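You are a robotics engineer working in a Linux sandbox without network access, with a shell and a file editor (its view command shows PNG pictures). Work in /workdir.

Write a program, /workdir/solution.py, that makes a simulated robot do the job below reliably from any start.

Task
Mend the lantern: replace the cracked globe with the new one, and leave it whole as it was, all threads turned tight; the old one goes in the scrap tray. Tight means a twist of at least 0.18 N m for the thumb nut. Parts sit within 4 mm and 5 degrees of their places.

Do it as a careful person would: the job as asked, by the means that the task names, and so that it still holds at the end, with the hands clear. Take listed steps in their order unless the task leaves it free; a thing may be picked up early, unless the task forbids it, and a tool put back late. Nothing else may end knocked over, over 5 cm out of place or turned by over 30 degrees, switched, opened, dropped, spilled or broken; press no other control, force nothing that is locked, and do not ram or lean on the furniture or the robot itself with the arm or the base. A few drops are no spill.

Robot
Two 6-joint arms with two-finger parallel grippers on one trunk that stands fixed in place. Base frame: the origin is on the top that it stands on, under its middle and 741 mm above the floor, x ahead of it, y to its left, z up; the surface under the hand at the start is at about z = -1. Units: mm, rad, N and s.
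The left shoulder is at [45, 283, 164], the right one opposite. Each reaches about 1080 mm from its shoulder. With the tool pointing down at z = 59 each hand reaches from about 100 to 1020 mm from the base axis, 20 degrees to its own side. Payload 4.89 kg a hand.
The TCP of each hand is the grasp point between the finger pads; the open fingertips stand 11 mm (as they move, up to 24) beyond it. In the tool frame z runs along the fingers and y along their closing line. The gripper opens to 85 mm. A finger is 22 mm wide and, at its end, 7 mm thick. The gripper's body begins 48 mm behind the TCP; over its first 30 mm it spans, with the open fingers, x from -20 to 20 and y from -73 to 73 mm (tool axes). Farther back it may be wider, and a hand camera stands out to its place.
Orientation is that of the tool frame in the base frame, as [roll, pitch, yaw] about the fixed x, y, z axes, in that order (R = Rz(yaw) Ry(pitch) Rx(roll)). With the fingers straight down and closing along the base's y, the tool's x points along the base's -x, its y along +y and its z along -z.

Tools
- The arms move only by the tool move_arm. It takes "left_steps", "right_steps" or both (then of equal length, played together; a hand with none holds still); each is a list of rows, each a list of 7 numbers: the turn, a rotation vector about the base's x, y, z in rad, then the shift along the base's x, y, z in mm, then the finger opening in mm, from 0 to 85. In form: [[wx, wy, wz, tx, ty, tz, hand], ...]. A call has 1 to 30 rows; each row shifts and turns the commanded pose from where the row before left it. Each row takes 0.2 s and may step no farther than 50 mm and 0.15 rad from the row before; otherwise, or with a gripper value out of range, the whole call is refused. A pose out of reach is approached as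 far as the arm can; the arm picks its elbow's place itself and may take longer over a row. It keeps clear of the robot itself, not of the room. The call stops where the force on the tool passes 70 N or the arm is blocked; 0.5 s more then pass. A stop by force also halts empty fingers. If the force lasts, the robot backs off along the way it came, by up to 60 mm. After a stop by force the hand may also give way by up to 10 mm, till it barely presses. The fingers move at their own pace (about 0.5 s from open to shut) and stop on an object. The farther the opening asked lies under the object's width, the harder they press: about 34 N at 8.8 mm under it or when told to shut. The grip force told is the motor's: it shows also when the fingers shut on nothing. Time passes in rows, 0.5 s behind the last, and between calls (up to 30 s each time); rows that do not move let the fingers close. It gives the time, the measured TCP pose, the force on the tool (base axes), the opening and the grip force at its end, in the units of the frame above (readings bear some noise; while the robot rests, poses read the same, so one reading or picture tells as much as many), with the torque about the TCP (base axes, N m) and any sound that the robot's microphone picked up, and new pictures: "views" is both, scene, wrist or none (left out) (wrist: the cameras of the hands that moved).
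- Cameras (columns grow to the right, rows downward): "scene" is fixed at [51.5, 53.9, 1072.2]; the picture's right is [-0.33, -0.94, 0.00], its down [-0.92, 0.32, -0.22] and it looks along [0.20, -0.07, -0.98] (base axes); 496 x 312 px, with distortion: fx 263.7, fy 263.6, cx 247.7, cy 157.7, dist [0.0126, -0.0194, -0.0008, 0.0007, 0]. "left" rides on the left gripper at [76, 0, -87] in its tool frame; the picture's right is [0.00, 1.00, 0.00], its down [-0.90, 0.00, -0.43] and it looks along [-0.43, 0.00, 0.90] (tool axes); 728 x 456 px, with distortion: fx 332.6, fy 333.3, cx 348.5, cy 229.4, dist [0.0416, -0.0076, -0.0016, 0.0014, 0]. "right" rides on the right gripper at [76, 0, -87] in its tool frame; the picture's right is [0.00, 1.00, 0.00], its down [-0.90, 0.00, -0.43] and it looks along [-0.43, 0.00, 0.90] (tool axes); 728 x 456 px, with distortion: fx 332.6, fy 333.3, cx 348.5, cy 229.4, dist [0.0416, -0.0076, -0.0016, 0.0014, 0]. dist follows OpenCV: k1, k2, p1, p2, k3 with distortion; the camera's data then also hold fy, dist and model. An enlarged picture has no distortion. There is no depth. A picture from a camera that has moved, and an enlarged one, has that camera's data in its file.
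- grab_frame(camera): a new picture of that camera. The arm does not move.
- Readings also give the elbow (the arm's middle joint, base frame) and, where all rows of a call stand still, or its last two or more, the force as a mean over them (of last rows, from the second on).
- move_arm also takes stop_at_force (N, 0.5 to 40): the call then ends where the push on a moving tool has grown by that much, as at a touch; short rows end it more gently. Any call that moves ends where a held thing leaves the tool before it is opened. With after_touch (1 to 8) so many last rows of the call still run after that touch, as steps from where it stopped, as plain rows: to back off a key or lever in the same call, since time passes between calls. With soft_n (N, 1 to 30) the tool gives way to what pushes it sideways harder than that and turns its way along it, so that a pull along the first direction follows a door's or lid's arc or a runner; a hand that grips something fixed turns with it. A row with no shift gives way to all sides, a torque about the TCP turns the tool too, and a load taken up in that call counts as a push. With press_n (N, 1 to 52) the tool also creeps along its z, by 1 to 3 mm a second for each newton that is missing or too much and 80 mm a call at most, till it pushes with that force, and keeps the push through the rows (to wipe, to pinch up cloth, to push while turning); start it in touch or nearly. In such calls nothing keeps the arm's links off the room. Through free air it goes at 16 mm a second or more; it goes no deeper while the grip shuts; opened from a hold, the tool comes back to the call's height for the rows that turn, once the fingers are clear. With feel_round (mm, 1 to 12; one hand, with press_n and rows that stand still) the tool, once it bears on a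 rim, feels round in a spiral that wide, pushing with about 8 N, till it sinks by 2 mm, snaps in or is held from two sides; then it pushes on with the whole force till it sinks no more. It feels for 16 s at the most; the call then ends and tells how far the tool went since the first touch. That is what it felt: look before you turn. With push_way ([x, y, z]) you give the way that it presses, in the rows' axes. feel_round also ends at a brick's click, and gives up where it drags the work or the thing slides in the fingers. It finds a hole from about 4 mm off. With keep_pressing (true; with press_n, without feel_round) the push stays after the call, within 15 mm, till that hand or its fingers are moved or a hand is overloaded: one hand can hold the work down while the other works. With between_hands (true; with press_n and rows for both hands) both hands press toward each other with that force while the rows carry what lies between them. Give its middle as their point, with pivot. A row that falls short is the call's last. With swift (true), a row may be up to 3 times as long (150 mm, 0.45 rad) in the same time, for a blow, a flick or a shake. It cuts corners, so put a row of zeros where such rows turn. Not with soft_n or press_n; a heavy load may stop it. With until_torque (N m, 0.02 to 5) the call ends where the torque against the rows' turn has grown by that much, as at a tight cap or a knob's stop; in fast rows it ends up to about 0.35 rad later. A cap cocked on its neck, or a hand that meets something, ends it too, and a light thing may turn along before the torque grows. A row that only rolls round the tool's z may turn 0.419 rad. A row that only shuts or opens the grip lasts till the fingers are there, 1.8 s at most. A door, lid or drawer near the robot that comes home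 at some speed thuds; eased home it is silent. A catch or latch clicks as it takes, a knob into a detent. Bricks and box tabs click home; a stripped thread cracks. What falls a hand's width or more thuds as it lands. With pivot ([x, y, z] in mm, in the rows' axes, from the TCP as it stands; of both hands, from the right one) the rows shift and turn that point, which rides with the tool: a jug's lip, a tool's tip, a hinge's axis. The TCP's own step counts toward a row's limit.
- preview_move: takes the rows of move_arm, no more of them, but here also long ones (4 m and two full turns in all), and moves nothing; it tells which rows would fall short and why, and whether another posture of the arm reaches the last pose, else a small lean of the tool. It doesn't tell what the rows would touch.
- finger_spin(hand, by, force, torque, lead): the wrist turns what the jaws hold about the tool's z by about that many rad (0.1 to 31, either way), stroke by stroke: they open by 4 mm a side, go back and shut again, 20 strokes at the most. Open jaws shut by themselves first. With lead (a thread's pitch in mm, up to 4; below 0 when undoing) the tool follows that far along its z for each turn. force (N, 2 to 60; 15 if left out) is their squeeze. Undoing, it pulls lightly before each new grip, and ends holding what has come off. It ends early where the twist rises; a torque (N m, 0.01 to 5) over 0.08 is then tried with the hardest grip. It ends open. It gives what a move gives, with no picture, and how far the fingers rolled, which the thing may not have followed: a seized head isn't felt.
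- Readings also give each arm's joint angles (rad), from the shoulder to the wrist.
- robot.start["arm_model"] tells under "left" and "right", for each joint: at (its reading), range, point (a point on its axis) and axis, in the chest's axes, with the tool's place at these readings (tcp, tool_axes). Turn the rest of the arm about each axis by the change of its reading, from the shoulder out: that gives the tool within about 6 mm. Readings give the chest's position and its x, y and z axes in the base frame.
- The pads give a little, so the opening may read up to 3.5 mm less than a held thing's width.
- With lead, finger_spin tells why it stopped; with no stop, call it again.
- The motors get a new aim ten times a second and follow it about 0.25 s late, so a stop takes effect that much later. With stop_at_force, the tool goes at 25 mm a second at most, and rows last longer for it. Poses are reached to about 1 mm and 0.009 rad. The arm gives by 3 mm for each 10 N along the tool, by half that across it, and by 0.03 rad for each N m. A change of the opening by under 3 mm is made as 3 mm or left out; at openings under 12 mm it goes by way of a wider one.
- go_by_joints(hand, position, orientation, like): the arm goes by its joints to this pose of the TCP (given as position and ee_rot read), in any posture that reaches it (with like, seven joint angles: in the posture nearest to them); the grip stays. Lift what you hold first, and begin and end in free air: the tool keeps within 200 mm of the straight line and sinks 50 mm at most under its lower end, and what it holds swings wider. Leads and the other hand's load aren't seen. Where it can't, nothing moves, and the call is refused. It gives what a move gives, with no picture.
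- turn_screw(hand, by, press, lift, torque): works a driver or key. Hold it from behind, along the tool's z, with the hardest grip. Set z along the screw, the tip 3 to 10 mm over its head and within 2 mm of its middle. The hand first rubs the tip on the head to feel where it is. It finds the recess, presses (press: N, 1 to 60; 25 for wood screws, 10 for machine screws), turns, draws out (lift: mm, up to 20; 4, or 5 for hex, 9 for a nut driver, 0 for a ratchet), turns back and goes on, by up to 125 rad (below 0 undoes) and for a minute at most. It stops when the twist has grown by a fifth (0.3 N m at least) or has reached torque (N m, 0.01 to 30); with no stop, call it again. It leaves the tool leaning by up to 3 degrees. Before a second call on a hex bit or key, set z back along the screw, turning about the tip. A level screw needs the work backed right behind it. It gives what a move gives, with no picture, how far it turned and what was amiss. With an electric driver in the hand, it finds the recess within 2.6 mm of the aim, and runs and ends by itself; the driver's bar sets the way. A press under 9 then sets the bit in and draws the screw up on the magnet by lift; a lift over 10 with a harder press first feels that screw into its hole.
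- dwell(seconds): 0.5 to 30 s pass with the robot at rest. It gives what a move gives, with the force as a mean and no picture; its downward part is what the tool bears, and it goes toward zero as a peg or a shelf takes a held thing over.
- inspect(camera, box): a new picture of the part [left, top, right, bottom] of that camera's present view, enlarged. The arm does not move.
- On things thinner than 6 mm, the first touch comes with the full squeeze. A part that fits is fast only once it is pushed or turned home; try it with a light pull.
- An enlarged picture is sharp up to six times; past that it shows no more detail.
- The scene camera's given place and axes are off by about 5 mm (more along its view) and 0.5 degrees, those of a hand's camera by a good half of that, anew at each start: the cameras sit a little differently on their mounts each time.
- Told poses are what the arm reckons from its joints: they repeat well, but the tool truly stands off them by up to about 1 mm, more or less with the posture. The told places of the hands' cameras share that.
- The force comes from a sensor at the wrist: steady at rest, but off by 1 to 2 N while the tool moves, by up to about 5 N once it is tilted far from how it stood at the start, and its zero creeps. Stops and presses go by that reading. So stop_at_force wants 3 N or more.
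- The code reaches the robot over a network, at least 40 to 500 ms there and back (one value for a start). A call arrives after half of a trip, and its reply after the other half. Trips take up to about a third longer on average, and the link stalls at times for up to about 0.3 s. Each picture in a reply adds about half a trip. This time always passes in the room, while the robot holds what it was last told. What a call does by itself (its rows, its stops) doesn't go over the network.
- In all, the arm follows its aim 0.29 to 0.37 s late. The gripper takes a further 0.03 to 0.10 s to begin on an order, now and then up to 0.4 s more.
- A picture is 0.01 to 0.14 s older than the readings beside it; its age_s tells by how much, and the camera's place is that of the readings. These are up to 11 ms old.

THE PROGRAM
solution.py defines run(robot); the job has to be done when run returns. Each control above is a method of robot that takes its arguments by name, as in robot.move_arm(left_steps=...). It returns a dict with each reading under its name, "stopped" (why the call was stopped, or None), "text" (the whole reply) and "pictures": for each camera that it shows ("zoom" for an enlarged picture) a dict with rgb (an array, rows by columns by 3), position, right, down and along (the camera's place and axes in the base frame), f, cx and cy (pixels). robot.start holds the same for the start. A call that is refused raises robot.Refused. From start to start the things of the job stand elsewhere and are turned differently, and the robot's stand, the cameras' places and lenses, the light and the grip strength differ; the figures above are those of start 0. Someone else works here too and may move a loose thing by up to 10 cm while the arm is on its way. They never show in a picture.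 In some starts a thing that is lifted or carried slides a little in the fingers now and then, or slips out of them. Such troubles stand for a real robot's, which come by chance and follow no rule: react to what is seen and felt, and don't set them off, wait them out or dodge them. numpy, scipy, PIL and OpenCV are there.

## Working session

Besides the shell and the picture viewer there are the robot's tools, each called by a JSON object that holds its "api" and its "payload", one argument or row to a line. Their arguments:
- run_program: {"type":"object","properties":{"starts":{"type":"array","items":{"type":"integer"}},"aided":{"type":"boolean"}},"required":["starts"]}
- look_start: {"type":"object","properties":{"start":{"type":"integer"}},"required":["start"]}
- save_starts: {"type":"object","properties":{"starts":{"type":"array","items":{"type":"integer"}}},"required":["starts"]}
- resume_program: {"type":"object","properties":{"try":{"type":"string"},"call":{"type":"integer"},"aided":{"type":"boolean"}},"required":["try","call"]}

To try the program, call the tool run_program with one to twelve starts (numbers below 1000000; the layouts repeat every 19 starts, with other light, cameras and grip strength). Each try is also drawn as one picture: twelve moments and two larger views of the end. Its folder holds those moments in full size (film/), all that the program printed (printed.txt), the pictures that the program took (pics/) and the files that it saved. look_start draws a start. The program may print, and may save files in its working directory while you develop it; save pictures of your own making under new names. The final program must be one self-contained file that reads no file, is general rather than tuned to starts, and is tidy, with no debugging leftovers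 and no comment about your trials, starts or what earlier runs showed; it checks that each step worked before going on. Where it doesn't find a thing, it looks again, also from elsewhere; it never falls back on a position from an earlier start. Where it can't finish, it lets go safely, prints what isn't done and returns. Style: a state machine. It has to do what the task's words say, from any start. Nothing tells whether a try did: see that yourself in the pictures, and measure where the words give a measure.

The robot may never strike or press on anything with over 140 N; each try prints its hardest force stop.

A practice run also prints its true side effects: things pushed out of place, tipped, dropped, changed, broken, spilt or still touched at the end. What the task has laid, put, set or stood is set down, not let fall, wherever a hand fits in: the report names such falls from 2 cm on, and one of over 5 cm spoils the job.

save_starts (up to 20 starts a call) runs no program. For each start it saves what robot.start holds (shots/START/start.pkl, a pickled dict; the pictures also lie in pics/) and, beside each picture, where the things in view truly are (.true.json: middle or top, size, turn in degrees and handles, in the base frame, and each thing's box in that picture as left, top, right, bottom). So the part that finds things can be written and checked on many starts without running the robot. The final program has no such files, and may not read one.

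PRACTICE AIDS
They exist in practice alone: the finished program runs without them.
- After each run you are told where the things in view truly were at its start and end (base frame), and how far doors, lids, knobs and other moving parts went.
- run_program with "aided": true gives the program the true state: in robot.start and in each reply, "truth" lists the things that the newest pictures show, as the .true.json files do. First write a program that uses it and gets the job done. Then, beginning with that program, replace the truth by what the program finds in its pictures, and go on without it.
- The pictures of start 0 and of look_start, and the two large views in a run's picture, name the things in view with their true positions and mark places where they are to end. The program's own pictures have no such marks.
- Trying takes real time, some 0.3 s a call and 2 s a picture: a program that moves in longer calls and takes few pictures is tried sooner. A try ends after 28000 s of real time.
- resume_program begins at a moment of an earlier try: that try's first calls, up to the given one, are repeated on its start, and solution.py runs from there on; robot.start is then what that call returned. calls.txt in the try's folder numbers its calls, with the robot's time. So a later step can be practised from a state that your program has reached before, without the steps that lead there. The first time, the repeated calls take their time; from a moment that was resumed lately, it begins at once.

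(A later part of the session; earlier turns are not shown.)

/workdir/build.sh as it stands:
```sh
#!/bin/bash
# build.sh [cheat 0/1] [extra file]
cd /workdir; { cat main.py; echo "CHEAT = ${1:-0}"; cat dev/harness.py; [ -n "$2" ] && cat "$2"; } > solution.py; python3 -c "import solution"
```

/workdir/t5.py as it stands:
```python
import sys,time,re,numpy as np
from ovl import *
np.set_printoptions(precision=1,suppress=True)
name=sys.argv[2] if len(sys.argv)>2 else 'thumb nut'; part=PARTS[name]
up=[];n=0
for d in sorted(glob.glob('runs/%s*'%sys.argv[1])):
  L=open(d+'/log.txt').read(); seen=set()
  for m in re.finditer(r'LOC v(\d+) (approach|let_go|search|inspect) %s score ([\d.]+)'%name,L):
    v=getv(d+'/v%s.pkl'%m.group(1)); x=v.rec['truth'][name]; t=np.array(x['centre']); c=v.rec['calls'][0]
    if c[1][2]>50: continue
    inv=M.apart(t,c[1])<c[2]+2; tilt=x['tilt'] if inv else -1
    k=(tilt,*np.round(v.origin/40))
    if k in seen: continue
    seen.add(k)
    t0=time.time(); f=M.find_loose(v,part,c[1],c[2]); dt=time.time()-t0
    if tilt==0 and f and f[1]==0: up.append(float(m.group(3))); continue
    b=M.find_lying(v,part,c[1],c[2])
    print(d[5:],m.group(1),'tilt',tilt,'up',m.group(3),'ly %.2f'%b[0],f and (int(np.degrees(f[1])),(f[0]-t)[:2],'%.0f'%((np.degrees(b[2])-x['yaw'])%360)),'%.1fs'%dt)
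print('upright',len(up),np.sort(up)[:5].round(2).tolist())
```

```bash
cd /workdir && sed -n 620,1020p main.py
```

```text
    return Stance(-0.6 * min(lean, QUARTER), lean)


def stances_for(part, lean):
    """The ways to grip a loose part that rests at that lean, the best first."""
    if part is HOOD and lean:
        return [righting(HOOD.lying), Stance(-0.6, HOOD.lying)]
    grips = (False, True) if lean == QUARTER else (False,)
    stances = [Stance(tilt, lean, by_ends) for tilt in (0, -0.3, 0.3, -0.6, 0.6) for by_ends in grips]
    return [righting(lean)] + stances if lean else stances


def grip_width(part, stance):
    return part.height if stance.by_ends else part.width


def grip_point(part, place, yaw, stance):
    """Where the TCP has to be to grip the part at that place."""
    lean, height = stance.lean, part.grip - tip_reach(part.width)
    if stance.by_ends:
        lean, height = 0, 2 * part.radius - 22
    elif lean == np.pi:
        lean, height = 0, 1.3
    elif lean:
        height = min(height, part.height / 2)
    slant = np.sin(stance.tilt + lean)
    tips = place + to_middle(part, lean) + (height + 11 * abs(slant) - part.height / 2) * leaning(yaw, lean)
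    tips += 9 * slant * abs(slant) * leaning(yaw, lean + QUARTER)
    return tips - pointing(yaw, stance.tilt).apply(tip_reach(grip_width(part, stance)) * UP)


# ---------------------------------------------------------------- the bench

class Bench:
    """What is known of the table and of the things on it."""

    CELL, CELLS = 5, 110

    def __init__(self):
        self.level = -5.0           # height of the table top
        self.lantern = None
        self.stack = [OLD_GLOBE, HOOD, NUT]
        self.nut_rise = 0.0         # of the nut over its seat
        self.loose = {}             # places of the parts that are off the lantern
        self.leans = {}             # how far they lean, and toward which yaw
        self.fallen = {}            # offsets from their seats of parts that have dropped onto the lantern
        self.tray = self.leaflet = None
        self.bare = np.zeros((2 * self.CELLS + 1,) * 2, bool)

    def over(self, place, height=0.0):
        return np.array([place[0], place[1], self.level + height])

    def seat(self, part):
        return self.over(self.lantern, part.seat + (self.nut_rise if part is NUT else 0))

    def place(self, part):
        return self.seat(part) + self.fallen.get(part, 0) if part in self.stack else self.loose[part]

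    def lean(self, part):
        return self.leans.get(part, (0.0, 0.0))

    def put_on_lantern(self, part):
        self.stack.append(part)
        del self.loose[part]

    def take_off_lantern(self, part, place):
        self.loose[part] = place
        self.fallen.pop(part, None)
        if part in self.stack:
            self.stack.remove(part)

    def in_tray(self, place, margin):
        middle, yaw = self.tray
        along, across = (abs((place - middle) @ ahead(way)) for way in (yaw, yaw + np.pi / 2))
        return along < TRAY.length / 2 - margin and across < TRAY.width / 2 - margin

    def tray_spots(self):
        middle, yaw = self.tray
        return [self.over(middle + along * ahead(yaw) + across * ahead(yaw + np.pi / 2), TRAY_FLOOR)
                for along, across in ((0, 0), *product((-28, 28), (-14, 14)))]

    def note_bare_wood(self, view):
        rgb, valid = view.plan(self.over(WORK_MIDDLE), self.CELLS, self.CELL)
        self.bare |= cv2.blur(colour(rgb, "wood") * valid, (3, 3)) > 0.5

    def note_blocked(self, place):
        self.bare[apart(grid(WORK_MIDDLE, self.CELLS, self.CELL), place) < 30] = False

    def posts(self, without):
        """All that stands on the table but that part, as upright cylinders (x, y, radius, height)."""
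        posts = ROBOT_POSTS + [(*self.lantern[:2], *size) for size in ((57, 70), (38, 90), (4, LANTERN_TOP))]
        for part in {*self.stack, *self.loose} - {without}:
            x, y, z = self.place(part) - self.level * UP
            if self.lean(part)[0]:
                posts.append((x, y, np.hypot(part.radius, part.height / 2), 2 * part.radius))
            else:
                posts += [(x, y, part.radius, z + 12), (x, y, part.width / 2, z + part.height)]
        middle, yaw = self.tray
        for u in np.linspace(-1, 1, 11):
            for a, b in ((u, -1), (u, 1), (-1, u), (1, u)):
                x, y, _ = middle + a * (TRAY.length / 2 - 3) * ahead(yaw) + b * (TRAY.width / 2 - 3) * ahead(yaw + np.pi / 2)
                posts.append((x, y, 7, 30))
        if self.leaflet:
            middle, yaw = self.leaflet
            for a in range(-65, 125, 15):
                for b in range(-210, 211, 20):
                    x, y, _ = middle + a * ahead(yaw) + b * ahead(yaw + np.pi / 2)
                    posts.append((x, y, 14, min(LEAFLET.height + a * np.tan(LEAFLET.slope), 2 * LEAFLET.height)))
        return np.array(posts)

    def hide_known(self, view, without):
        """Mask all the other things out of the view."""
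        for x, y, radius, height in self.posts(without):
            if apart((x, y), view.origin) < 500:
                view.hide_round(self.over((x, y)), [(radius, 0), (radius, height)])

    def clearance(self, balls, without):
        """The least gap between the balls and the things on the table."""
        posts = self.posts(without)
        beside = np.maximum(apart(balls[:, None], posts) - posts[:, 2], 0)
        above = np.maximum(balls[:, 2:3] - self.level - posts[:, 3], 0)
        bulky = balls[balls[:, 3] > 15]
        return min((np.hypot(beside, above) - balls[:, 3:]).min(), (bulky[:, 2] - self.level - bulky[:, 3]).min())

    def highest_between(self, start, end, part):
        """The height of the tallest thing that the part passes over on a straight way."""
        posts = self.posts(part)
        near = apart(np.linspace(start, end, 40)[:, None], posts).min(axis=0) < posts[:, 2] + part.radius + 15
        return posts[near, 3].max(initial=0)

    def free_spots(self, part, arms):
        """Places on bare wood to set the part down within reach of these arms, the roomiest first."""
        spots = grid(self.over(WORK_MIDDLE), self.CELLS, self.CELL)[::3, ::3].reshape(-1, 3)
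        room = distance_transform_edt(self.bare)[::3, ::3].ravel() * self.CELL
        for x, y, radius, height in self.posts(part):
            room = np.minimum(room, apart(spots, (x, y)) - radius - 0.3 * height)
        room -= part.radius
        merit = np.minimum(room, 60) - 0.1 * apart(spots, self.lantern)
        for arm in arms:
            other_shoulder = (arm.base[0], -0.67 * arm.base[1])
            merit -= np.maximum(310 - apart(spots, arm.base), 0) + np.maximum(240 - apart(spots, other_shoulder), 0)
            merit -= 3 * np.maximum(apart(spots, arm.base) - 770, 0)
        merit[(room < 0) | (spots[:, 0] < 110)] = -np.inf
        for _ in range(16):
            if np.isfinite(merit.max()):
                spot = spots[merit.argmax()]
                merit[apart(spots, spot) < 40] = -np.inf
                yield spot


# ---------------------------------------------------------------- the job

class State(Enum):
    SURVEY = auto()
    CALIBRATE = auto()
    DECIDE = auto()
    APPROACH = auto()
    TIP = auto()
    GRASP = auto()
    UNSCREW = auto()
    LIFT = auto()
    TURN_UP = auto()
    CARRY = auto()
    SET_DOWN = auto()
    FIT = auto()
    LET_GO = auto()
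    SCREW = auto()
    TIGHTEN = auto()
    SEARCH = auto()
    RECOVER = auto()
    INSPECT = auto()
    DONE = auto()


class Goal(Enum):
    TABLE = auto()
    TRAY = auto()
    LANTERN = auto()


class Job:
    """The state machine. Each state is the method of its name, which returns the next state."""

    PATIENCE = 10               # how often a state may be entered for one part

    def __init__(self, robot):
        self.robot = robot
        self.arms = [Arm(robot, "left"), Arm(robot, "right")]
        self.arm = None             # the arm that is not at rest
        self.bench = Bench()
        self.part = self.goal = None
        self.target = None          # where the carried part is to stand
        self.yaw, self.stance = 0.0, Stance()       # of the hand at the place where it works
        self.nut_threaded, self.nut_tight, self.set_in_tray = True, False, False

    def run(self):
        state, visits = State.SURVEY, Counter()
        try:
            while state is not State.DONE:
                visits[state, self.part] += 1
                if visits[state, self.part] > self.PATIENCE:
                    raise Failure(f"the step '{state.name.lower()}' keeps failing")
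                try:
                    state = getattr(self, state.name.lower())()
                except (Setback, self.robot.Refused) as setback:
                    print(f"Setback: {setback}.")
                    if isinstance(setback, Slipped) and self.part in self.bench.loose:
                        self.bench.loose[self.part] = self.bench.over(self.arm.point)
                    state = State.RECOVER
        except Failure as failure:
            self.give_up(failure)

    # ---- states

    def survey(self):
        """Find the lantern, the tray, the leaflet and the new globe, from more places if need be."""
        bench, views = self.bench, []
        self.rest()
        for arm in self.arms:
            arm.go(arm.rest_point, 0, -0.1)
            views.append(arm.look())
        middle = bench.over(WORK_MIDDLE)
        for x, y, yaw in ((290, 0, 0), (340, -100, -1.2), (340, 140, 1.0)):
            self.arm.go(np.array([x, y, 510]), yaw, -0.2)
            views.append(self.arm.look())
            bench.lantern, score = best_match(views[-3:], lantern_shape(bench.stack), middle, 500, 2.0)
            bench.tray = find_panel(views, TRAY, middle, 450)
            if score > 0.35 and bench.tray:
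                break
        if not bench.tray:
            raise Failure("the scrap tray was not found")
        bench.leaflet = find_panel(views, LEAFLET, middle, 450)
        bench.loose[NEW_GLOBE] = best_match(views, NEW_GLOBE.shape, middle, 500, 2.0, [(bench.lantern, 80)])[0]
        for view in views:
            bench.note_bare_wood(view)
        return State.CALIBRATE

    def calibrate(self):
        """Feel the lantern's height, and learn from views all round it how each camera sits on its hand."""
        bench = self.bench
        for arm in self.arms:
            if arm.calibrated:
                continue
            self.engage(arm)
            heading = arm.heading(bench.lantern)
            if not arm.reaches((bench.over(bench.lantern, TRAVEL), heading, 0), (bench.seat(NUT), heading, 0)):
                continue
            arm.go(bench.over(bench.lantern, TRAVEL + 30), heading)
            view = arm.look(bench.seat(HOOD), 160)
            bench.lantern, score = best_match([view], lantern_shape(bench.stack), bench.over(bench.lantern), 120, 2.0)
            if score < 0.3:
                raise Setback("the lantern is not where it seemed to be")
            if not any(other.calibrated for other in self.arms):
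                self.feel_level()
            views = []
            for height, roll, beyond in ((245, 0, 0), (245, -2.4, 0), (320, -2.4, STAND_OFF), (320, -0.8, 0),
                                         (320, 0.8, STAND_OFF), (320, 2.4, 0), (245, 2.4, 0)):
                pose = bench.over(bench.lantern, height) + beyond * ahead(heading + roll), heading + roll, 0
                if arm.reaches(pose):
                    arm.go(*pose)
                    views.append(arm.look(bench.over(bench.lantern, 170), 65))
            mount, bench.lantern, misfit = solve_mount(views, bench.over(bench.lantern))
            if misfit > 0.7:
                raise Setback("the views of the lantern do not agree")
            arm.mount, arm.calibrated = mount, True
        if not any(arm.calibrated for arm in self.arms):
            raise Setback("no hand reaches the lantern")
        return State.DECIDE

    def decide(self):
        """Choose the next part and where it goes."""
        stack = self.bench.stack
        if OLD_GLOBE in stack or self.bench.fallen:
            self.part = stack[-1]
            self.goal = Goal.TRAY if self.part is OLD_GLOBE else Goal.TABLE
        elif not self.scrapped():
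            self.part, self.goal = OLD_GLOBE, Goal.TRAY
        elif not self.nut_tight:
            self.part, self.goal = (NEW_GLOBE, HOOD, NUT, NUT)[len(stack)], Goal.LANTERN
        else:
            return State.INSPECT
        return State.APPROACH

    def approach(self):
        """Bring a suitable hand over the part and see that it is still there."""
        bench, part = self.bench, self.part
        expected, (lean, toward) = bench.place(part), bench.lean(part)
        if not self.plan_grasp():
            print(f"No hand gets at the {part.name} where it seems to be.")
            return State.SEARCH
        self.arm.opening = 85
        self.hover(expected)
        if part not in bench.stack:
            if not self.sight_part(part, expected, 40):
                return State.SEARCH
        elif not self.lantern_in_place():
            self.find_lantern()
            return State.DECIDE
        swing = wrap(2 * (bench.lean(part)[1] - toward)) / 2
        self.yaw += swing
        as_planned = apart(bench.place(part), expected) < 12 and bench.lean(part)[0] == lean and abs(swing) < 0.15
        if not as_planned:
            return State.DECIDE
        return State.TIP if part is HOOD and lean == np.pi else State.GRASP

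    def tip(self):
        """The hood stands on its cap, where no finger gets at it: push its brim down so that it lies on its side."""
        arm, place, outward = self.arm, self.bench.loose[HOOD], -ahead(self.yaw)
        arm.opening = 0
        arm.go(place + 48 * outward + 115 * UP, self.yaw)
        if arm.feel_down(place[2] + HOOD.height + tip_reach(0) + 2):
            raise Setback("the hand met something on the way down to the hood")
        arm.play([np.r_[0, 0, 0, 1.3 * outward - 2 * UP]] * 15, stop_at_force=3)
        arm.rise_to(self.bench.level + TRAVEL)
        arm.open(85)
        return State.DECIDE if self.sight_part(HOOD, place + 20 * outward, 40) else State.SEARCH

    def grasp(self):
        """Lower the open fingers round the part, centre them on it and shut them."""
        arm, bench, part, tilt = self.arm, self.bench, self.part, self.stance.tilt
        point = grip_point(part, bench.place(part), self.yaw, self.stance)
        arm.opening = part.opening
        if tilt:
            arm.go(bench.over(point, TRAVEL), self.yaw, tilt)
        arm.go(np.r_[point[:2], max(point[2] + 40, bench.level + 115)], self.yaw, tilt)
        if arm.feel_down(point[2], force=6):
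            raise Setback(f"the hand met something on the way down to the {part.name}")
        self.grip(bench.place(part))
        if part is NUT and part in bench.stack:
            if self.goal is Goal.LANTERN:
                return State.SCREW
            if self.nut_threaded:
                return State.UNSCREW
        return State.LIFT

    def unscrew(self):
        """Turn the nut back, stroke by stroke, until a light pull takes it along."""
        arm, bench = self.arm, self.bench
        for _ in range(14):
            stroke = arm.heading(arm.point) + ROLL - arm.yaw
            if bench.nut_rise < 0.5:
                # Bearing down keeps the lantern from turning while the nut breaks loose.
                arm.shift(-2)
                arm.roll(0.8, sweep=0.06)
                arm.roll(stroke - 0.8, rise=PITCH * stroke / (2 * np.pi))
                arm.shift(2)
            else:
                arm.roll(stroke, rise=PITCH * stroke / (2 * np.pi))
            bench.nut_rise = min(bench.nut_rise + PITCH * stroke / (2 * np.pi), THREAD)
            if bench.nut_rise == THREAD and not arm.shift(4, count=8, stop_at_force=3):
                self.nut_threaded = False
                return State.LIFT
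            self.regrip_nut(-ROLL)
        raise Failure("the thumb nut does not come off")

    def lift(self):
        """Draw the part straight up, clear of everything."""
        arm, bench, part = self.arm, self.bench, self.part
        bench.take_off_lantern(part, arm.load_place)
        # Slowly and by feel while the fingers are beside the rod, which they would seize if the part slipped.
        beside_rod = bench.level + LANTERN_TOP + tip_reach(0) - arm.point[2]
        rise = max(beside_rod if apart(arm.point, bench.lantern) < 25 else 0, 16)
        if arm.shift(rise, count=int(rise / 5), stop_at_force=7):
            raise Setback(f"the {part.name} is caught")
        arm.rise_to(self.carrying_height())
        return State.TURN_UP if self.stance.lean and self.stance == righting(self.stance.lean) else State.CARRY

    def turn_up(self):
        """Turn a toppled part toward the upright; the hand tilts as it carries it."""
        arm, part, (tilt, lean, _) = self.arm, self.part, self.stance
        turn = min(lean, QUARTER)
        arm.hold = arm.hold + (to_middle(part, lean) - to_middle(part, lean - turn)[2] * leaning(self.yaw, turn)) @ arm.axes
        self.stance = Stance(tilt + turn, lean - turn)
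        return State.CARRY

    def carry(self):
        """Take the part to its goal; look past it at the lantern or the tray, in case they have moved."""
        arm, bench, part = self.arm, self.bench, self.part
        self.plan_delivery()
        expected = self.target
        if self.goal is not Goal.TABLE:
            lookout = (expected if self.goal is Goal.LANTERN else bench.tray[0]) + STAND_OFF * ahead(self.yaw)
            within_reach = arm.reaches((bench.over(lookout, TRAVEL + 30), self.yaw, self.stance.tilt))
            self.carry_to(lookout if within_reach else expected, 50 if part is HOOD else 0)
        if self.goal is Goal.LANTERN:
            if not self.lantern_in_place():
                self.find_lantern()
            self.target = bench.seat(part)
        elif self.goal is Goal.TRAY:
            middle = bench.tray[0]
            bench.tray = find_panel([arm.look_past_load(expected, 240)], TRAY, middle, 130) or bench.tray
            self.target = expected + bench.tray[0] - middle
        if apart(self.target, expected) > 15:
            return State.CARRY
        self.carry_to(self.tcp_for(self.target))
        return State.FIT if self.goal is Goal.LANTERN else State.SET_DOWN

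    def set_down(self):
        """Lower the part until the table or the tray bears it."""
        arm = self.arm
```

```bash
cd /workdir && sed -n 1020,1422p main.py
```

```text
        arm = self.arm
        point = self.tcp_for(self.target)
        arm.go(point + 90 * UP, self.yaw, self.stance.tilt)
        if not arm.feel_down(point[2] - 8):
            raise Setback(f"nothing bears the {self.part.name}")
        if arm.point[2] > point[2] + 10:
            arm.check_hold()
            if arm.load_place[2] > self.target[2] + 10:
                raise Setback(f"something is in the way under the {self.part.name}")
        return State.LET_GO

    def fit(self):
        """Lower the part over the rod onto its seat, giving way sideways where it catches."""
        arm, part = self.arm, self.part
        arm.check_hold()
        arm.go(self.tcp_for(self.bench.over(self.target, LANTERN_TOP + 14)), self.yaw)
        for attempt in range(4):
            touched = arm.feel_down(self.tcp_for(self.target)[2] - 5)
            if arm.load_place[2] > self.target[2] + 2:
                arm.check_hold()
            if touched and abs(arm.load_place[2] - self.target[2]) < 2.5:
                self.bench.put_on_lantern(part)
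                return State.SCREW if part is NUT else State.LET_GO
            if not touched:
                break
            if part is NUT and attempt:
                arm.shift(0, count=5, press_n=8, feel_round=4)
            else:
                arm.shift(0, count=10, press_n=7, soft_n=1)
            arm.shift(3)
        self.goal = Goal.TABLE
        raise Setback(f"the {part.name} does not go onto its seat")

    def let_go(self):
        """Open the fingers, draw back and see that the part stands where it was put."""
        arm, bench, part = self.arm, self.bench, self.part
        arm.open(part.opening)
        arm.rise_to(bench.level + TRAVEL)
        if part in bench.stack:
            view = arm.look(self.target + part.height / 2 * UP, part.radius + 40)
            return State.SEARCH if locate(view, part.shape, self.target, 6) is None else State.DECIDE
        bench.loose[part] = self.target
        if part is OLD_GLOBE:
            self.set_in_tray = self.goal is Goal.TRAY
        if self.stance.tilt:
            self.hover(self.target)
        return State.DECIDE if self.sight_part(part, self.target, 20) else State.SEARCH

    def screw(self):
        """Run the nut down, stroke by stroke, until it meets the hood."""
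        arm, bench = self.arm, self.bench
        self.nut_threaded = True
        for _ in range(12):
            first = arm.yaw
            stroke = arm.heading(arm.point) - ROLL - first
            arm.shift(-2)
            met = arm.roll(stroke, sweep=0.2, rise=PITCH * stroke / (2 * np.pi), until_torque=0.12)
            bench.nut_rise = max(bench.nut_rise + PITCH * (arm.yaw - first) / (2 * np.pi), 0)
            self.regrip_nut(ROLL)
            if met and arm.load_place[2] < bench.level + NUT.seat + 1.5:
                return State.TIGHTEN
        raise Failure("the thumb nut does not run down its thread")

    def tighten(self):
        """Turn the nut on in small steps until it withstands well over the twist asked for."""
        arm = self.arm
        zero, twists = arm.read("torque")[2], [0.0, 0.0]
        arm.shift(-2)
        zero = (zero + arm.read("torque")[2]) / 2
        while len(twists) < 30 and np.mean(twists[-3:]) < 1.6 * TIGHT:
            arm.roll(-0.04)
            twists.append(arm.read("torque")[2] - zero)
        held = np.median(twists[-3:])
        if held < 1.1 * TIGHT:
            self.regrip_nut(ROLL)
            return State.SCREW
        print(f"The thumb nut withstands {held:.2f} N m.")
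        arm.open(NUT.opening)
        self.nut_tight, self.bench.nut_rise = True, 0.0
        arm.rise_to(self.bench.level + TRAVEL)
        return State.DECIDE

    def search(self):
        """Take stock anew: the lantern, the tray, the part in question and the other loose parts."""
        bench, part = self.bench, self.part
        if not (part is NUT and self.nut_threaded):
            bench.take_off_lantern(part, bench.over(bench.place(part)))
        over_lantern = part in bench.loose and apart(bench.loose[part], bench.lantern) < 120
        self.find_lantern()
        if over_lantern:
            self.look_on_lantern(part)
        self.find_tray()
        for loose in sorted(bench.loose, key=lambda other: other is part):
            self.find_part(loose)
        return State.DECIDE

    def recover(self):
        """Draw back from a setback. A part that is still held is set aside, unless its goal has just moved."""
        arm, bench = self.arm, self.bench
        if arm and arm.load and arm.load not in bench.stack:
            arm.rise_to(self.carrying_height())
            lantern = bench.lantern
            if not self.stance.tilt:
                self.find_lantern()
            if self.goal is Goal.TABLE and self.target is not None:
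                bench.note_blocked(self.target)
            if apart(lantern, bench.lantern) < 3:
                self.goal = Goal.TABLE
            return State.CARRY
        if arm:
            arm.open(arm.load.opening if arm.load else arm.opening)
            arm.rise_to(bench.level + TRAVEL)
            arm.open(85)
        return State.SEARCH if self.part else State.SURVEY

    def inspect(self):
        """See that the lantern is whole and the old globe in the tray, and take the hands away."""
        bench = self.bench
        self.find_lantern()
        view = self.arm.look(bench.seat(HOOD), 70)
        if locate(view, lantern_shape(bench.stack), bench.over(bench.lantern), 4) is None:
            raise Failure("the lantern does not look whole")
        self.find_tray()
        self.find_part(OLD_GLOBE)
        if not self.scrapped():
            return State.DECIDE
        self.rest()
        print("Done: the lantern has its new globe and the cracked one is in the scrap tray.")
        return State.DONE

    # ---- finding

    def lookouts(self, near):
        """Put a camera over that place, turned this way and that, then all over the table; yields what it faces."""
        bench = self.bench
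        afar = sorted(((x, y) for x in (110, 330, 550) for y in range(-520, 521, 260)), key=lambda xy: apart(xy, near))
        for centre, roll in [(near, 0), (near, -2.1), (near, 2.1)] + [(xy, None) for xy in afar]:
            centre = bench.over(centre)
            if not self.arm or not self.arm.load and centre[1] * np.sign(self.arm.base[1]) < -300:
                self.engage(min(self.arms, key=lambda arm: apart(arm.base, centre)))
            arm = self.arm
            for share in (0, 0.25, 0.5, 0.75, 1):
                point = bench.over(centre + share * (WORK_MIDDLE - centre), LOOKOUT)
                heading = arm.heading(point)
                toward = np.arctan2(*(centre - WORK_MIDDLE)[1::-1])
                yaw = heading + (np.clip(wrap(toward - heading), -2.4, 2.4) if roll is None else roll)
                pose = point + (STAND_OFF if arm.load else 0) * ahead(yaw), yaw, 0
                if apart(point, WORK_MIDDLE) < 320 and point[0] < 480 and arm.reaches(pose):
                    arm.go(*pose)
                    yield centre
                    break

    def sight_lantern(self, guess, shape):
        """Take the lantern's exact place from where the hand is, by the rod's tip if that shows."""
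        bench = self.bench
        view = self.arm.look_past_load(bench.over(guess, 110 if shape == BURNER else 170), 75)
        place = locate(view, shape, bench.over(guess), 25, least=0.3)
        if place is None:
            return False
        tip = None if NUT in bench.stack else locate(view, ROD_TIP, bench.over(place), 3.5, step=0.3, least=0.3)
        bench.lantern = place if tip is None else tip
        return True

    def lantern_in_place(self):
        return self.sight_lantern(self.bench.lantern, lantern_shape(self.bench.stack[:2]))

    def find_lantern(self):
        """Find the lantern, whether the hood is on it or not."""
        for centre in self.lookouts(self.bench.lantern):
            view = self.arm.look_past_load(centre + 100 * UP, 200)
            tries = [(*best_match([view], shape, centre, 240, 2.0), shape) for shape in (BURNER, lantern_shape([HOOD]))]
            guess, score, shape = max(tries, key=lambda found: found[1])
            if score > 0.25 and self.sight_lantern(guess, shape):
                return
        raise Failure("the lantern was not found")

    def find_tray(self):
        for centre in self.lookouts(self.bench.tray[0]):
            tray = find_panel([self.arm.look(centre, 240)], TRAY, centre, 160)
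            if tray:
                self.bench.tray = tray
                return
        raise Failure("the scrap tray was not found")

    def sight_part(self, part, guess, reach):
        """Take, from where the hand is, the exact place of a loose part near the guess and how it lies."""
        bench = self.bench
        guess = bench.over(guess, TRAY_FLOOR * bench.in_tray(guess, 0))
        view = self.arm.look(guess + part.height / 2 * UP, part.radius + reach + 20)
        found = find_loose(view, part, guess, reach)
        if found:
            bench.loose[part], *bench.leans[part] = found
        return bool(found)

    def find_part(self, part):
        """Find a loose part on the table or in the tray."""
        bench = self.bench
        for number, centre in enumerate(self.lookouts(bench.loose[part])):
            if number == 0 and self.sight_part(part, centre, 25):
                return
            view = self.arm.look(centre, 190)
            bench.hide_known(view, part)
            for shape in (part.shape, BRIM_ON_TOP) if part is HOOD else (part.shape,):
                guess, score = best_match([view], shape, centre, 260, 1.3)
                if score > 0.15 and self.sight_part(part, guess, 10):
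                    return
            score, guess, _ = find_lying(view, part, centre, 260)
            if score > 0.4 and self.sight_part(part, guess, 10):
                return
        raise Failure(f"the {part.name} was not found")

    def look_on_lantern(self, part):
        """See whether the part has dropped onto the lantern; from aslant, so that no ring below is taken for it."""
        arm, bench = self.arm, self.bench
        seat = bench.seat(part)
        for roll in (0, -1.2, 1.2, -2.4, 2.4):
            yaw = arm.heading(seat) + roll
            pose = bench.over(seat, TRAVEL) - STAND_OFF * ahead(yaw), yaw, 0
            if arm.reaches(pose):
                arm.go(*pose)
                place = locate(arm.look(seat + part.height / 2 * UP, part.radius + 35), part.shape, seat, 14, (0, 4, 8), 3)
                if place is not None:
                    bench.put_on_lantern(part)
                    bench.fallen[part] = place - seat
                return

    # ---- planning

    def plan_grasp(self):
        """Choose hand, yaw and tilt. A part that no hand takes straight to its goal goes by way of the table."""
        bench, part = self.bench, self.part
        place, (lean, toward) = bench.place(part), bench.lean(part)
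        roll = (ROLL if self.goal is Goal.LANTERN else -ROLL) if part is NUT and part in bench.stack else None
        arms = sorted(self.arms, key=lambda arm: (arm is not self.arm, apart(arm.base, place)))
        choice = None
        for stance, arm in product([Stance()] if part in bench.stack else stances_for(part, lean), arms):
            self.engage(arm)
            turns = (-QUARTER, QUARTER) if stance.by_ends else (0, np.pi) if part in GLOBES else (0,)
            yaw = self.choose_yaw(place, [stance], roll, np.add(toward, turns) if 0 < lean < np.pi else None)
            if yaw is None:
                continue
            by_table = self.goal is Goal.TABLE or lean or (stance.tilt and self.goal is Goal.LANTERN)
            if not by_table and self.way_to_goal(stance):
                self.yaw, self.stance = yaw, stance
                return True
            choice = choice or (arm, yaw, stance)
            if by_table:
                break
        if choice:
            arm, self.yaw, self.stance = choice
            self.engage(arm)
            self.goal = Goal.TABLE
        return bool(choice)

    def way_to_goal(self, stance, roll=None):
        """A place and a yaw at which this hand can put the part on the lantern or in the tray, or None."""
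        for place in [self.bench.seat(self.part)] if self.goal is Goal.LANTERN else self.bench.tray_spots():
            yaw = self.choose_yaw(place, [stance], roll)
            if yaw is not None:
                return place, yaw
        return None

    def plan_delivery(self):
        """Choose the place and the yaw at which the held part is put down."""
        arm, part, stance = self.arm, self.part, self.stance
        if self.goal is not Goal.TABLE:
            as_it_was = arm.yaw - sum(each.turned[part] for each in self.arms)
            rolls = {NUT: ROLL, HOOD: wrap(as_it_was - arm.heading(self.bench.lantern))}
            way = self.way_to_goal(stance, rolls.get(part))
            if way:
                self.target, self.yaw = way
                return
            self.goal = Goal.TABLE
        stances = [stance, righting(stance.lean)] if stance.lean > 1 and not stance.by_ends else [stance]
        for self.target in self.bench.free_spots(part, [arm] if OLD_GLOBE in self.bench.stack else self.arms):
            self.yaw = self.choose_yaw(self.target, stances)
            if self.yaw is not None:
                return
        raise Failure(f"there is no room to set the {part.name} down")

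    def choose_yaw(self, place, stances, roll=None, among=None):
        """A yaw, near that roll, at which the hand gets at the part in that place in all these stances, or None."""
        arm, bench, part = self.arm, self.bench, self.part
        heading = arm.heading(place)
        wish = np.clip(arm.yaw - heading, -2.4, 2.4) if roll is None else np.clip(roll, -ROLL, ROLL)
        options = []
        for yaw in heading + (np.r_[wish, np.linspace(-2.6, 2.6, 21)] if among is None else wrap(among - heading)):
            poses = [(grip_point(part, place, yaw, stance), yaw, stance.tilt) for stance in stances]
            balls = np.vstack([arm.balls(*pose, part.opening) for pose in poses])
            if apart(place, bench.lantern) < 20:
                balls = balls[apart(balls, place) > 60]
            room = bench.clearance(balls, part)
            if room > 2:
                options.append((3 * abs(yaw - heading - wish) - min(room, 25), yaw, poses))
        for _, yaw, poses in sorted(options, key=lambda option: option[0]):
            if arm.reaches(*((end, yaw, tilt) for point, _, tilt in poses
                             for end in (bench.over(point, TRAVEL), point - 8 * UP))):
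                return yaw
        return None

    def tcp_for(self, place):
        """Where the TCP has to be for the held part to stand at that place."""
        return place - pointing(self.yaw, self.stance.tilt).apply(self.arm.hold)

    def carrying_height(self, over=LANTERN_TOP):
        """The TCP's height at which the held part passes over things of that height."""
        return self.bench.level + over + 28 + self.part.grip

    def scrapped(self):
        return self.set_in_tray and self.bench.in_tray(self.bench.loose[OLD_GLOBE], 20)

    # ---- shared steps

    def rest(self):
        """Send the working arm to its place aloft."""
        if self.arm and np.linalg.norm(self.arm.point - self.arm.rest_point) > 10:
            self.arm.rise_to(self.bench.level + TRAVEL)
            self.arm.opening = 85
            self.arm.go(self.arm.rest_point, 0, -0.1)
        self.arm = None

    def engage(self, arm):
        if arm is not self.arm:
            self.rest()
            self.arm = arm

    def hover(self, place):
        """Hold the hand over the place, pointing straight down if it can."""
        level = self.bench.over(place, TRAVEL), self.yaw, 0
        tilted = self.bench.over(grip_point(self.part, place, self.yaw, self.stance), TRAVEL), self.yaw, self.stance.tilt
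        self.arm.go(*(level if self.stance.tilt and self.arm.reaches(level) else tilted))

    def carry_to(self, point, higher=0):
        """Bring the loaded hand over that point, clear of all that stands on the way."""
        arm = self.arm
        z = self.carrying_height(max(self.bench.highest_between(arm.point, point, self.part), LANTERN_TOP + higher))
        arm.rise_to(z)
        arm.go(np.r_[point[:2], z], self.yaw, self.stance.tilt)

    def feel_level(self):
        """Touch the top of the nut with shut fingers to learn the table's height."""
        arm, bench = self.arm, self.bench
        arm.opening = 0
        arm.go(bench.over(bench.lantern, LANTERN_TOP + 55))
        if not arm.feel_down(bench.level + LANTERN_TOP + tip_reach(0) - 15):
            raise Setback("the fingers did not meet the top of the lantern")
        level = arm.point[2] - tip_reach(0) - LANTERN_TOP + 0.3
        if abs(level - bench.level) > 14:
            raise Setback("the fingers met something over the lantern")
        bench.level = level
        bench.loose[NEW_GLOBE] = bench.over(bench.loose[NEW_GLOBE])
        arm.shift(16)
        arm.open(85)

    def grip(self, guess):
        """Centre the lowered fingers on the part as the camera sees it, and shut them."""
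        arm, part, loose = self.arm, self.part, self.bench.loose
        on_thread = part is NUT and part in self.bench.stack
        place = guess
        if not self.stance.lean:
            view = arm.look_between_fingers(part, guess)
            rises, slack = (range(-8, 9, 2), 5) if on_thread or part in self.bench.fallen else ((0,), 0.3)
            place = locate(view, part.shape, guess, 9, rises, slack)
            if place is None:
                raise Setback(f"the {part.name} is not between the fingers")
            if part in GLOBES and loose.keys() >= GLOBES and is_sooty(view, place) != (part is OLD_GLOBE):
                loose[OLD_GLOBE], loose[NEW_GLOBE] = loose[NEW_GLOBE], loose[OLD_GLOBE]
                raise Setback(f"the globe between the fingers is not the {part.name}")
        point = grip_point(part, place, arm.yaw, self.stance) + on_thread * UP
        if np.linalg.norm(point - arm.point) > 0.5:
            arm.go(point, arm.yaw, self.stance.tilt)
        if not arm.take(part, place, grip_width(part, self.stance)):
            raise Setback(f"the fingers did not get hold of the {part.name}")

    def regrip_nut(self, roll):
        """Let go of the nut, roll the wrist back and grip it anew."""
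        arm = self.arm
        place = arm.load_place
        arm.open(NUT.opening)
        yaw = arm.heading(place) + roll
        arm.roll(yaw - arm.yaw)
        arm.go(grip_point(NUT, place, yaw, Stance()) + UP, yaw)
        self.grip(place)

    def give_up(self, failure):
        """Set down what is held, take the hands away and tell what is left to do."""
        arm, stack = self.arm, self.bench.stack
        try:
            if arm and arm.load:
                if arm.load not in stack:
                    arm.feel_down(arm.point[2] - arm.load_place[2] + self.bench.level - 5)
                arm.open(arm.load.opening)
            self.rest()
        except (Setback, self.robot.Refused) as setback:
            print(f"The hand could not be taken away: {setback}.")
        left = [f"the {part.name} is not on the lantern" for part in (NEW_GLOBE, HOOD, NUT) if part not in stack]
        left += [] if self.scrapped() else ["the cracked globe is not in the scrap tray"]
        left += [] if self.nut_tight else ["the thumb nut has not been tightened"]
        print(f"Not finished, as {failure}: {'; '.join(left) or 'the result is unchecked'}.")


def run(robot):
    Job(robot).run()
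```

```bash
cd /workdir && (time python3 t5.py "02[01]" | tail -15); python3 t5.py 018 "new globe" | tail -8; { echo 'SEED=2; DROP_PARTS=["thumb nut","hood","cracked globe","new globe"]; DROP_STATES=["over"]; DROP_TILTS=[0,0.4,0.8]'; cat dev/drop.py; } > dev/d2new.py; head -1 dev/d2.py dev/d1.py; cat sm.sh
```

```text
020_start7 048 tilt 90 up 0.39 ly 0.83 (90, array([0.7, 2.4]), '269') 0.1s
020_start7 051 tilt 90 up 0.34 ly 0.79 (90, array([1.4, 0.6]), '270') 0.1s
020_start7 119 tilt -1 up 0.16 ly 0.28 None 0.1s
020_start7 123 tilt 90 up 0.41 ly 0.74 (90, array([0. , 1.3]), '271') 0.1s
020_start7 125 tilt 90 up 0.39 ly 0.67 (90, array([0.8, 0.7]), '270') 0.1s
020_start7 126 tilt 90 up 0.35 ly 0.76 (90, array([-0.2,  1.3]), '269') 0.1s
020_start7 131 tilt 90 up 0.36 ly 0.86 (90, array([-0.7,  0.9]), '270') 0.1s
020_start7 134 tilt 90 up 0.44 ly 0.70 (90, array([0.7, 0.7]), '268') 0.1s
020_start7 139 tilt 90 up 0.43 ly 0.87 (90, array([-0.3,  0.7]), '271') 0.1s
020_start7 142 tilt 90 up 0.42 ly 0.71 (90, array([0.7, 1.2]), '269') 0.1s
020_start7 149 tilt 178 up 0.94 ly 0.38 (180, array([ 1. , -0.6]), '183') 0.0s
020_start7 192 tilt 178 up 0.94 ly 0.35 (180, array([ 0. , -0.3]), '264') 0.0s
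021_start39 035 tilt -1 up 0.12 ly 0.00 None 0.0s
021_start41 035 tilt -1 up 0.12 ly 0.00 None 0.0s
upright 22 [0.68, 0.73, 0.76, 0.78, 0.8]
018_start44 055 tilt 90 up 0.15 ly 0.61 (90, array([-0.4,  0.7]), '90') 0.1s
018_start44 059 tilt -1 up 0.13 ly 0.31 None 0.1s
018_start44 067 tilt -1 up 0.14 ly 0.15 None 0.1s
018_start44 069 tilt -1 up 0.30 ly 0.45 None 0.1s
018_start44 070 tilt -1 up 0.33 ly 0.47 None 0.1s
018_start44 077 tilt -1 up 0.03 ly 0.29 None 0.1s
018_start44 084 tilt -1 up 0.29 ly 0.41 None 0.2s
upright 14 [0.76, 0.76, 0.76, 0.77, 0.77]
==> dev/d2.py <==
SEED = 2; DROP_PARTS = ["thumb nut", "new globe", "cracked globe", "hood"]; DROP_STATES = ["over"]; DROP_TILTS = [0, 0.6, 1.0]

==> dev/d1.py <==
SEED = 1; DROP_PARTS = ["thumb nut", "new globe", "cracked globe"]; DROP_STATES = ["away"]; DROP_TILTS = [0.6, 1.0]
#!/bin/bash
for s in "$@"; do echo "=== $s"; grep -E "INJECT|EXC|LOST|WRONG|turn_up|MOVED (scrap tray |hire|lantern leaflet|enamel)" runs/$s/log.txt | grep -v "tray inside" | uniq | cut -c1-${W:-130} | head -${N:-20}; grep "^END" runs/$s/log.txt | python3 -c "
import sys
for l in sys.stdin: print('END',[(a[:9],[int(v) for v in b],c) for a,b,c,d in eval(l[4:]) if b and a[:5] not in ('enam','scrap') and 'leaf' not in a and 'mug' not in a])"; done
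real	0m7.752s
user	0m7.803s
sys	0m0.392s
```

```bash
cd /workdir && rm dev/d2new.py && cat > mkd.sh <<'EOF'
#!/bin/bash
# mkd.sh 'config line'
cd /workdir; { echo "$1"; cat dev/drop.py; } > dev/dx.py; ./build.sh 0 dev/dx.py && echo built
EOF
chmod +x mkd.sh && ./mkd.sh 'SEED = 2; DROP_PARTS = ["thumb nut", "new globe", "cracked globe", "hood"]; DROP_STATES = ["over"]; DROP_TILTS = [0, 0.6, 1.0]'
```

```text
built
```

{"api": "run_program", "payload": {
  "starts": [6,8,9,10,11,12],
  "aided": true
}}

```text
start 6: the program ran to its end; ended at 775 s after 633 calls; force stops 0; side effects: none; picture: runs/025_start6/film.png
truly, at the start (base frame, mm): hire lantern middle [153.0, -80.0, 95.0], turned -82.0 degrees; new globe middle [320.0, -59.0, 31.0], turned 54.0 degrees; lantern hood middle [153.0, -80.0, 165.0], turned -82.0 degrees; thumb nut middle [153.0, -80.0, 190.0], turned -82.0 degrees; scrap tray inside top [293.0, 153.0, -3.0], turned -97.0 degrees; lantern leaflet middle [520.0, -74.0, 126.0], turned -111.0 degrees; enamel mug middle [620.0, -614.0, 33.0], turned -91.0 degrees
truly, at the end (base frame, mm): hire lantern middle [152.0, -80.0, 95.0], turned -81.0 degrees; new globe middle [152.0, -80.0, 111.0], turned 48.0 degrees; lantern hood middle [153.0, -80.0, 165.0], turned 164.0 degrees; thumb nut middle [87.0, -134.0, 7.0], turned 144.0 degrees; cracked globe middle [296.0, 158.0, 35.0], turned -82.0 degrees; scrap tray inside top [296.0, 159.0, -3.0], turned -99.0 degrees
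inject thumb nut over -0.25
Setback: the thumb nut slipped out of the fingers.
inject new globe over 0.15
Setback: the new globe slipped out of the fingers.
inject hood over -0.15
Setback: the hood slipped out of the fingers.
No hand gets at the hood where it seems to be.
No hand gets at the hood where it seems to be.
Setback: something is in the way under the hood.
Setback: something is in the way under the hood.
Setback: the hood slipped out of the fingers.
Setback: the hood slipped out of the fingers.
No hand gets at the thumb nut where it seems to be.
No hand gets at the thumb nut where it seems to be.
No hand gets at the thumb nut where it seems to be.
No hand gets at the thumb nut where it seems to be.
No hand gets at the thumb nut where it seems to be.
No hand gets at the thumb nut where it seems to be.
No hand gets at the thumb nut where it seems to be.
No hand gets at the thumb nut where it seems to be.
No hand gets at the thumb nut where it seems to be.
Not finished, as the step 'approach' keeps failing: the thumb nut is not on the lantern; the thumb nut has not been tightened.

start 8: the program ran to its end; ended at 958 s after 584 calls; force stops 0; side effects: none; picture: runs/025_start8/film.png
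truly, at the start (base frame, mm): hire lantern middle [287.0, -173.0, 94.0], turned 176.0 degrees; new globe middle [55.0, -138.0, 30.0], turned -141.0 degrees; lantern hood middle [287.0, -173.0, 165.0], turned 176.0 degrees; thumb nut middle [287.0, -173.0, 190.0], turned 176.0 degrees; scrap tray inside top [300.0, 131.0, -3.0], turned -104.0 degrees; lantern leaflet middle [469.0, -204.0, 125.0], turned -102.0 degrees; enamel mug middle [537.0, -668.0, 33.0], turned -98.0 degrees; scrap tray middle [300.0, 131.0, 8.0], turned -104.0 degrees
truly, at the end (base frame, mm): hire lantern middle [288.0, -175.0, 94.0], turned -179.0 degrees; lantern hood middle [288.0, -175.0, 165.0], turned -179.0 degrees; thumb nut middle [288.0, -175.0, 190.0], turned 94.0 degrees; cracked globe middle [302.0, 133.0, 34.0], turned 173.0 degrees; scrap tray inside top [300.0, 131.0, -3.0], turned -104.0 degrees
inject thumb nut over -0.15
Setback: the thumb nut slipped out of the fingers.
inject cracked globe over 0.15
Setback: the cracked globe slipped out of the fingers.
inject new globe over -0.25
Setback: the new globe slipped out of the fingers.
Setback: the thumb nut slipped out of the fingers.
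The thumb nut withstands 0.32 N m.
Done: the lantern has its new globe and the cracked one is in the scrap tray.

start 9: the program ran to its end; ended at 559 s after 378 calls; force stops 0; side effects: none; picture: runs/025_start9/film.png
truly, at the start (base frame, mm): hire lantern middle [186.0, -14.0, 92.0], turned -118.0 degrees; new globe middle [391.0, 66.0, 28.0], turned 93.0 degrees; lantern hood middle [186.0, -14.0, 162.0], turned -118.0 degrees; thumb nut middle [186.0, -14.0, 187.0], turned -118.0 degrees; scrap tray inside top [339.0, 232.0, -6.0], turned -102.0 degrees; lantern leaflet middle [604.0, -70.0, 123.0], turned -100.0 degrees
truly, at the end (base frame, mm): hire lantern middle [184.0, -14.0, 92.0], turned -116.0 degrees; new globe middle [183.0, -15.0, 108.0], turned 94.0 degrees; lantern hood middle [184.0, -14.0, 162.0], turned -117.0 degrees; thumb nut middle [70.0, 20.0, -2.0], turned 110.0 degrees; cracked globe middle [341.0, 232.0, 32.0], turned -116.0 degrees; scrap tray inside top [339.0, 232.0, -6.0], turned -102.0 degrees
inject new globe over -0.0
Setback: the new globe slipped out of the fingers.
inject thumb nut over -0.15
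Setback: the thumb nut slipped out of the fingers.
Not finished, as the thumb nut was not found: the thumb nut is not on the lantern; the thumb nut has not been tightened.

start 10: the program ran to its end; ended at 588 s after 396 calls; force stops 0; side effects: none; picture: runs/025_start10/film.png
truly, at the start (base frame, mm): hire lantern middle [368.0, -61.0, 101.0], turned -103.0 degrees; new globe middle [221.0, -178.0, 37.0], turned -173.0 degrees; lantern hood middle [368.0, -61.0, 171.0], turned -103.0 degrees; thumb nut middle [368.0, -61.0, 196.0], turned -103.0 degrees; cracked globe middle [368.0, -61.0, 117.0], turned -103.0 degrees; scrap tray inside top [336.0, 151.0, 3.0], turned -100.0 degrees; lantern leaflet middle [547.0, -81.0, 132.0], turned -98.0 degrees
truly, at the end (base frame, mm): hire lantern middle [367.0, -62.0, 101.0], turned -101.0 degrees; new globe middle [367.0, -63.0, 117.0], turned 175.0 degrees; lantern hood middle [154.0, -138.0, 16.0], turned -53.0 degrees; thumb nut middle [200.0, -10.0, 7.0], turned -36.0 degrees; cracked globe middle [336.0, 149.0, 41.0], turned -100.0 degrees; scrap tray inside top [336.0, 151.0, 3.0], turned -100.0 degrees
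inject hood over -0.25
Setback: the hood slipped out of the fingers.
Setback: the new globe is not between the fingers.
inject new globe over -0.15
Setback: the new globe slipped out of the fingers.
Setback: something is in the way under the hood.
Setback: something is in the way under the hood.
Setback: something is in the way under the hood.
Setback: something is in the way under the hood.
Setback: something is in the way under the hood.
Setback: something is in the way under the hood.
Setback: something is in the way under the hood.
Setback: something is in the way under the hood.
Setback: something is in the way under the hood.
Not finished, as the step 'carry' keeps failing: the hood is not on the lantern; the thumb nut is not on the lantern; the thumb nut has not been tightened.

start 11: the program ran to its end; ended at 507 s after 344 calls; force stops 0; side effects: none; picture: runs/025_start11/film.png
truly, at the start (base frame, mm): hire lantern middle [269.0, 121.0, 93.0], turned -101.0 degrees; new globe middle [333.0, -30.0, 29.0], turned -52.0 degrees; lantern hood middle [269.0, 121.0, 164.0], turned -101.0 degrees; thumb nut middle [269.0, 121.0, 189.0], turned -101.0 degrees; cracked globe middle [269.0, 121.0, 109.0], turned -101.0 degrees; lantern leaflet middle [598.0, 89.0, 125.0], turned -68.0 degrees
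truly, at the end (base frame, mm): hire lantern middle [269.0, 121.0, 93.0], turned -100.0 degrees; new globe middle [269.0, 120.0, 109.0], turned -42.0 degrees; lantern hood middle [277.0, 214.0, 42.0], turned -23.0 degrees; thumb nut middle [200.0, -40.0, 0.0], turned -71.0 degrees; cracked globe middle [293.0, 294.0, 33.0], turned -100.0 degrees; scrap tray inside top [293.0, 295.0, -4.0], turned -89.0 degrees
inject new globe over 0.15
Setback: the new globe slipped out of the fingers.
inject hood over -0.25
Setback: the hood slipped out of the fingers.
Not finished, as the hood was not found: the hood is not on the lantern; the thumb nut is not on the lantern; the thumb nut has not been tightened.

start 12: the program ran to its end; ended at 682 s after 431 calls; force stops 0; side effects: none; picture: runs/025_start12/film.png
truly, at the start (base frame, mm): hire lantern middle [330.0, -117.0, 98.0], turned -106.0 degrees; new globe middle [348.0, -302.0, 34.0], turned 84.0 degrees; lantern hood middle [330.0, -117.0, 169.0], turned -106.0 degrees; thumb nut middle [330.0, -117.0, 194.0], turned -106.0 degrees; scrap tray inside top [310.0, 99.0, 1.0], turned -92.0 degrees; lantern leaflet middle [636.0, -249.0, 129.0], turned -106.0 degrees; enamel mug middle [703.0, -636.0, 37.0], turned -86.0 degrees
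truly, at the end (base frame, mm): hire lantern middle [329.0, -116.0, 98.0], turned -106.0 degrees; lantern hood middle [328.0, -116.0, 169.0], turned -108.0 degrees; thumb nut middle [329.0, -116.0, 194.0], turned -117.0 degrees; cracked globe middle [310.0, 100.0, 38.0], turned -106.0 degrees; scrap tray inside top [310.0, 99.0, 1.0], turned -92.0 degrees
inject hood over -0.0
Setback: the hood slipped out of the fingers.
inject thumb nut over 0.25
Setback: the thumb nut slipped out of the fingers.
The thumb nut withstands 0.31 N m.
Done: the lantern has its new globe and the cracked one is in the scrap tray.
```

```bash
cd /workdir && N=40 ./sm.sh 025_start6 025_start9 025_start10 025_start11 | cut -c1-170
```

```text
=== 025_start6
  INJECT thumb nut over -0.25 [151.7 -80.6 253.3]
  EXC Slipped('the thumb nut slipped out of the fingers')
  LOST ('thumb nut', [87.0, -134.0, 7.0], 90)
  INJECT new globe over 0.15 [152.5 -79.9 304.1]
  EXC Slipped('the new globe slipped out of the fingers')
  LOST ('new globe', [151.0, -80.0, 111.0], 0)
  INJECT hood over -0.15 [186.  -30.3 316. ]
   MOVED scrap tray [293. 153.   8.] [296. 159.   8.] 0
  EXC Slipped('the hood slipped out of the fingers')
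  LOST ('lantern hood', [219.0, 55.0, 11.0], 178)
  LOST ('lantern hood', [202.0, 59.0, 20.0], 132)
STATE turn_up hood TABLE right #354 498s
  EXC Setback('something is in the way under the hood')
  EXC Slipped('the hood slipped out of the fingers')
  LOST ('lantern hood', [196.0, 43.0, 10.0], 0)
  EXC Slipped('the hood slipped out of the fingers')
  LOST ('lantern hood', [200.0, 38.0, 10.0], 0)
  LOST ('thumb nut', [87.0, -134.0, 7.0], 90)
END [('hire lant', [152, -80, 95], 0), ('new globe', [152, -80, 111], 0), ('lantern h', [153, -80, 165], 0), ('thumb nut', [87, -134, 7], 90), ('cracked g', [296, 158, 35
=== 025_start9
  INJECT new globe over -0.0 [183.1 -14.  301.8]
  EXC Slipped('the new globe slipped out of the fingers')
  LOST ('new globe', [184.0, -14.0, 108.0], 0)
  INJECT thumb nut over -0.15 [183.5 -13.8 249.5]
  EXC Slipped('the thumb nut slipped out of the fingers')
  LOST ('thumb nut', [70.0, 20.0, -2.0], 0)
  EXC Failure('the thumb nut was not found')
END [('hire lant', [184, -14, 92], 0), ('new globe', [183, -15, 108], 0), ('lantern h', [184, -14, 162], 0), ('thumb nut', [70, 20, -2], 0), ('cracked g', [341, 232, 32],
=== 025_start10
  INJECT hood over -0.25 [366.7 -62.4 272.1]
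  EXC Slipped('the hood slipped out of the fingers')
  LOST ('lantern hood', [148.0, -51.0, 16.0], 180)
  EXC Setback('the new globe is not between the fingers')
  LOST ('new globe', [287.0, -114.0, 37.0], 0)
  INJECT new globe over -0.15 [366.1 -63.  309.7]
  EXC Slipped('the new globe slipped out of the fingers')
  LOST ('new globe', [368.0, -62.0, 117.0], 0)
STATE turn_up hood TABLE right #326 461s
  EXC Setback('something is in the way under the hood')
END [('hire lant', [367, -62, 101], 0), ('new globe', [367, -63, 117], 0), ('lantern h', [154, -138, 16], 0), ('thumb nut', [200, -10, 7], 0), ('cracked g', [336, 149, 41
=== 025_start11
  INJECT new globe over 0.15 [268.9 120.8 302.7]
  EXC Slipped('the new globe slipped out of the fingers')
  LOST ('new globe', [270.0, 121.0, 109.0], 0)
  INJECT hood over -0.25 [268.4 119.7 251.4]
   MOVED scrap tray [293. 292.   7.] [293. 295.   7.] 0
  EXC Slipped('the hood slipped out of the fingers')
  LOST ('lantern hood', [277.0, 214.0, 42.0], 89)
  EXC Failure('the hood was not found')
END [('hire lant', [269, 121, 93], 0), ('new globe', [269, 120, 109], 0), ('lantern h', [277, 214, 42], 89), ('thumb nut', [200, -40, 0], 0), ('cracked g', [293, 294, 33]
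```

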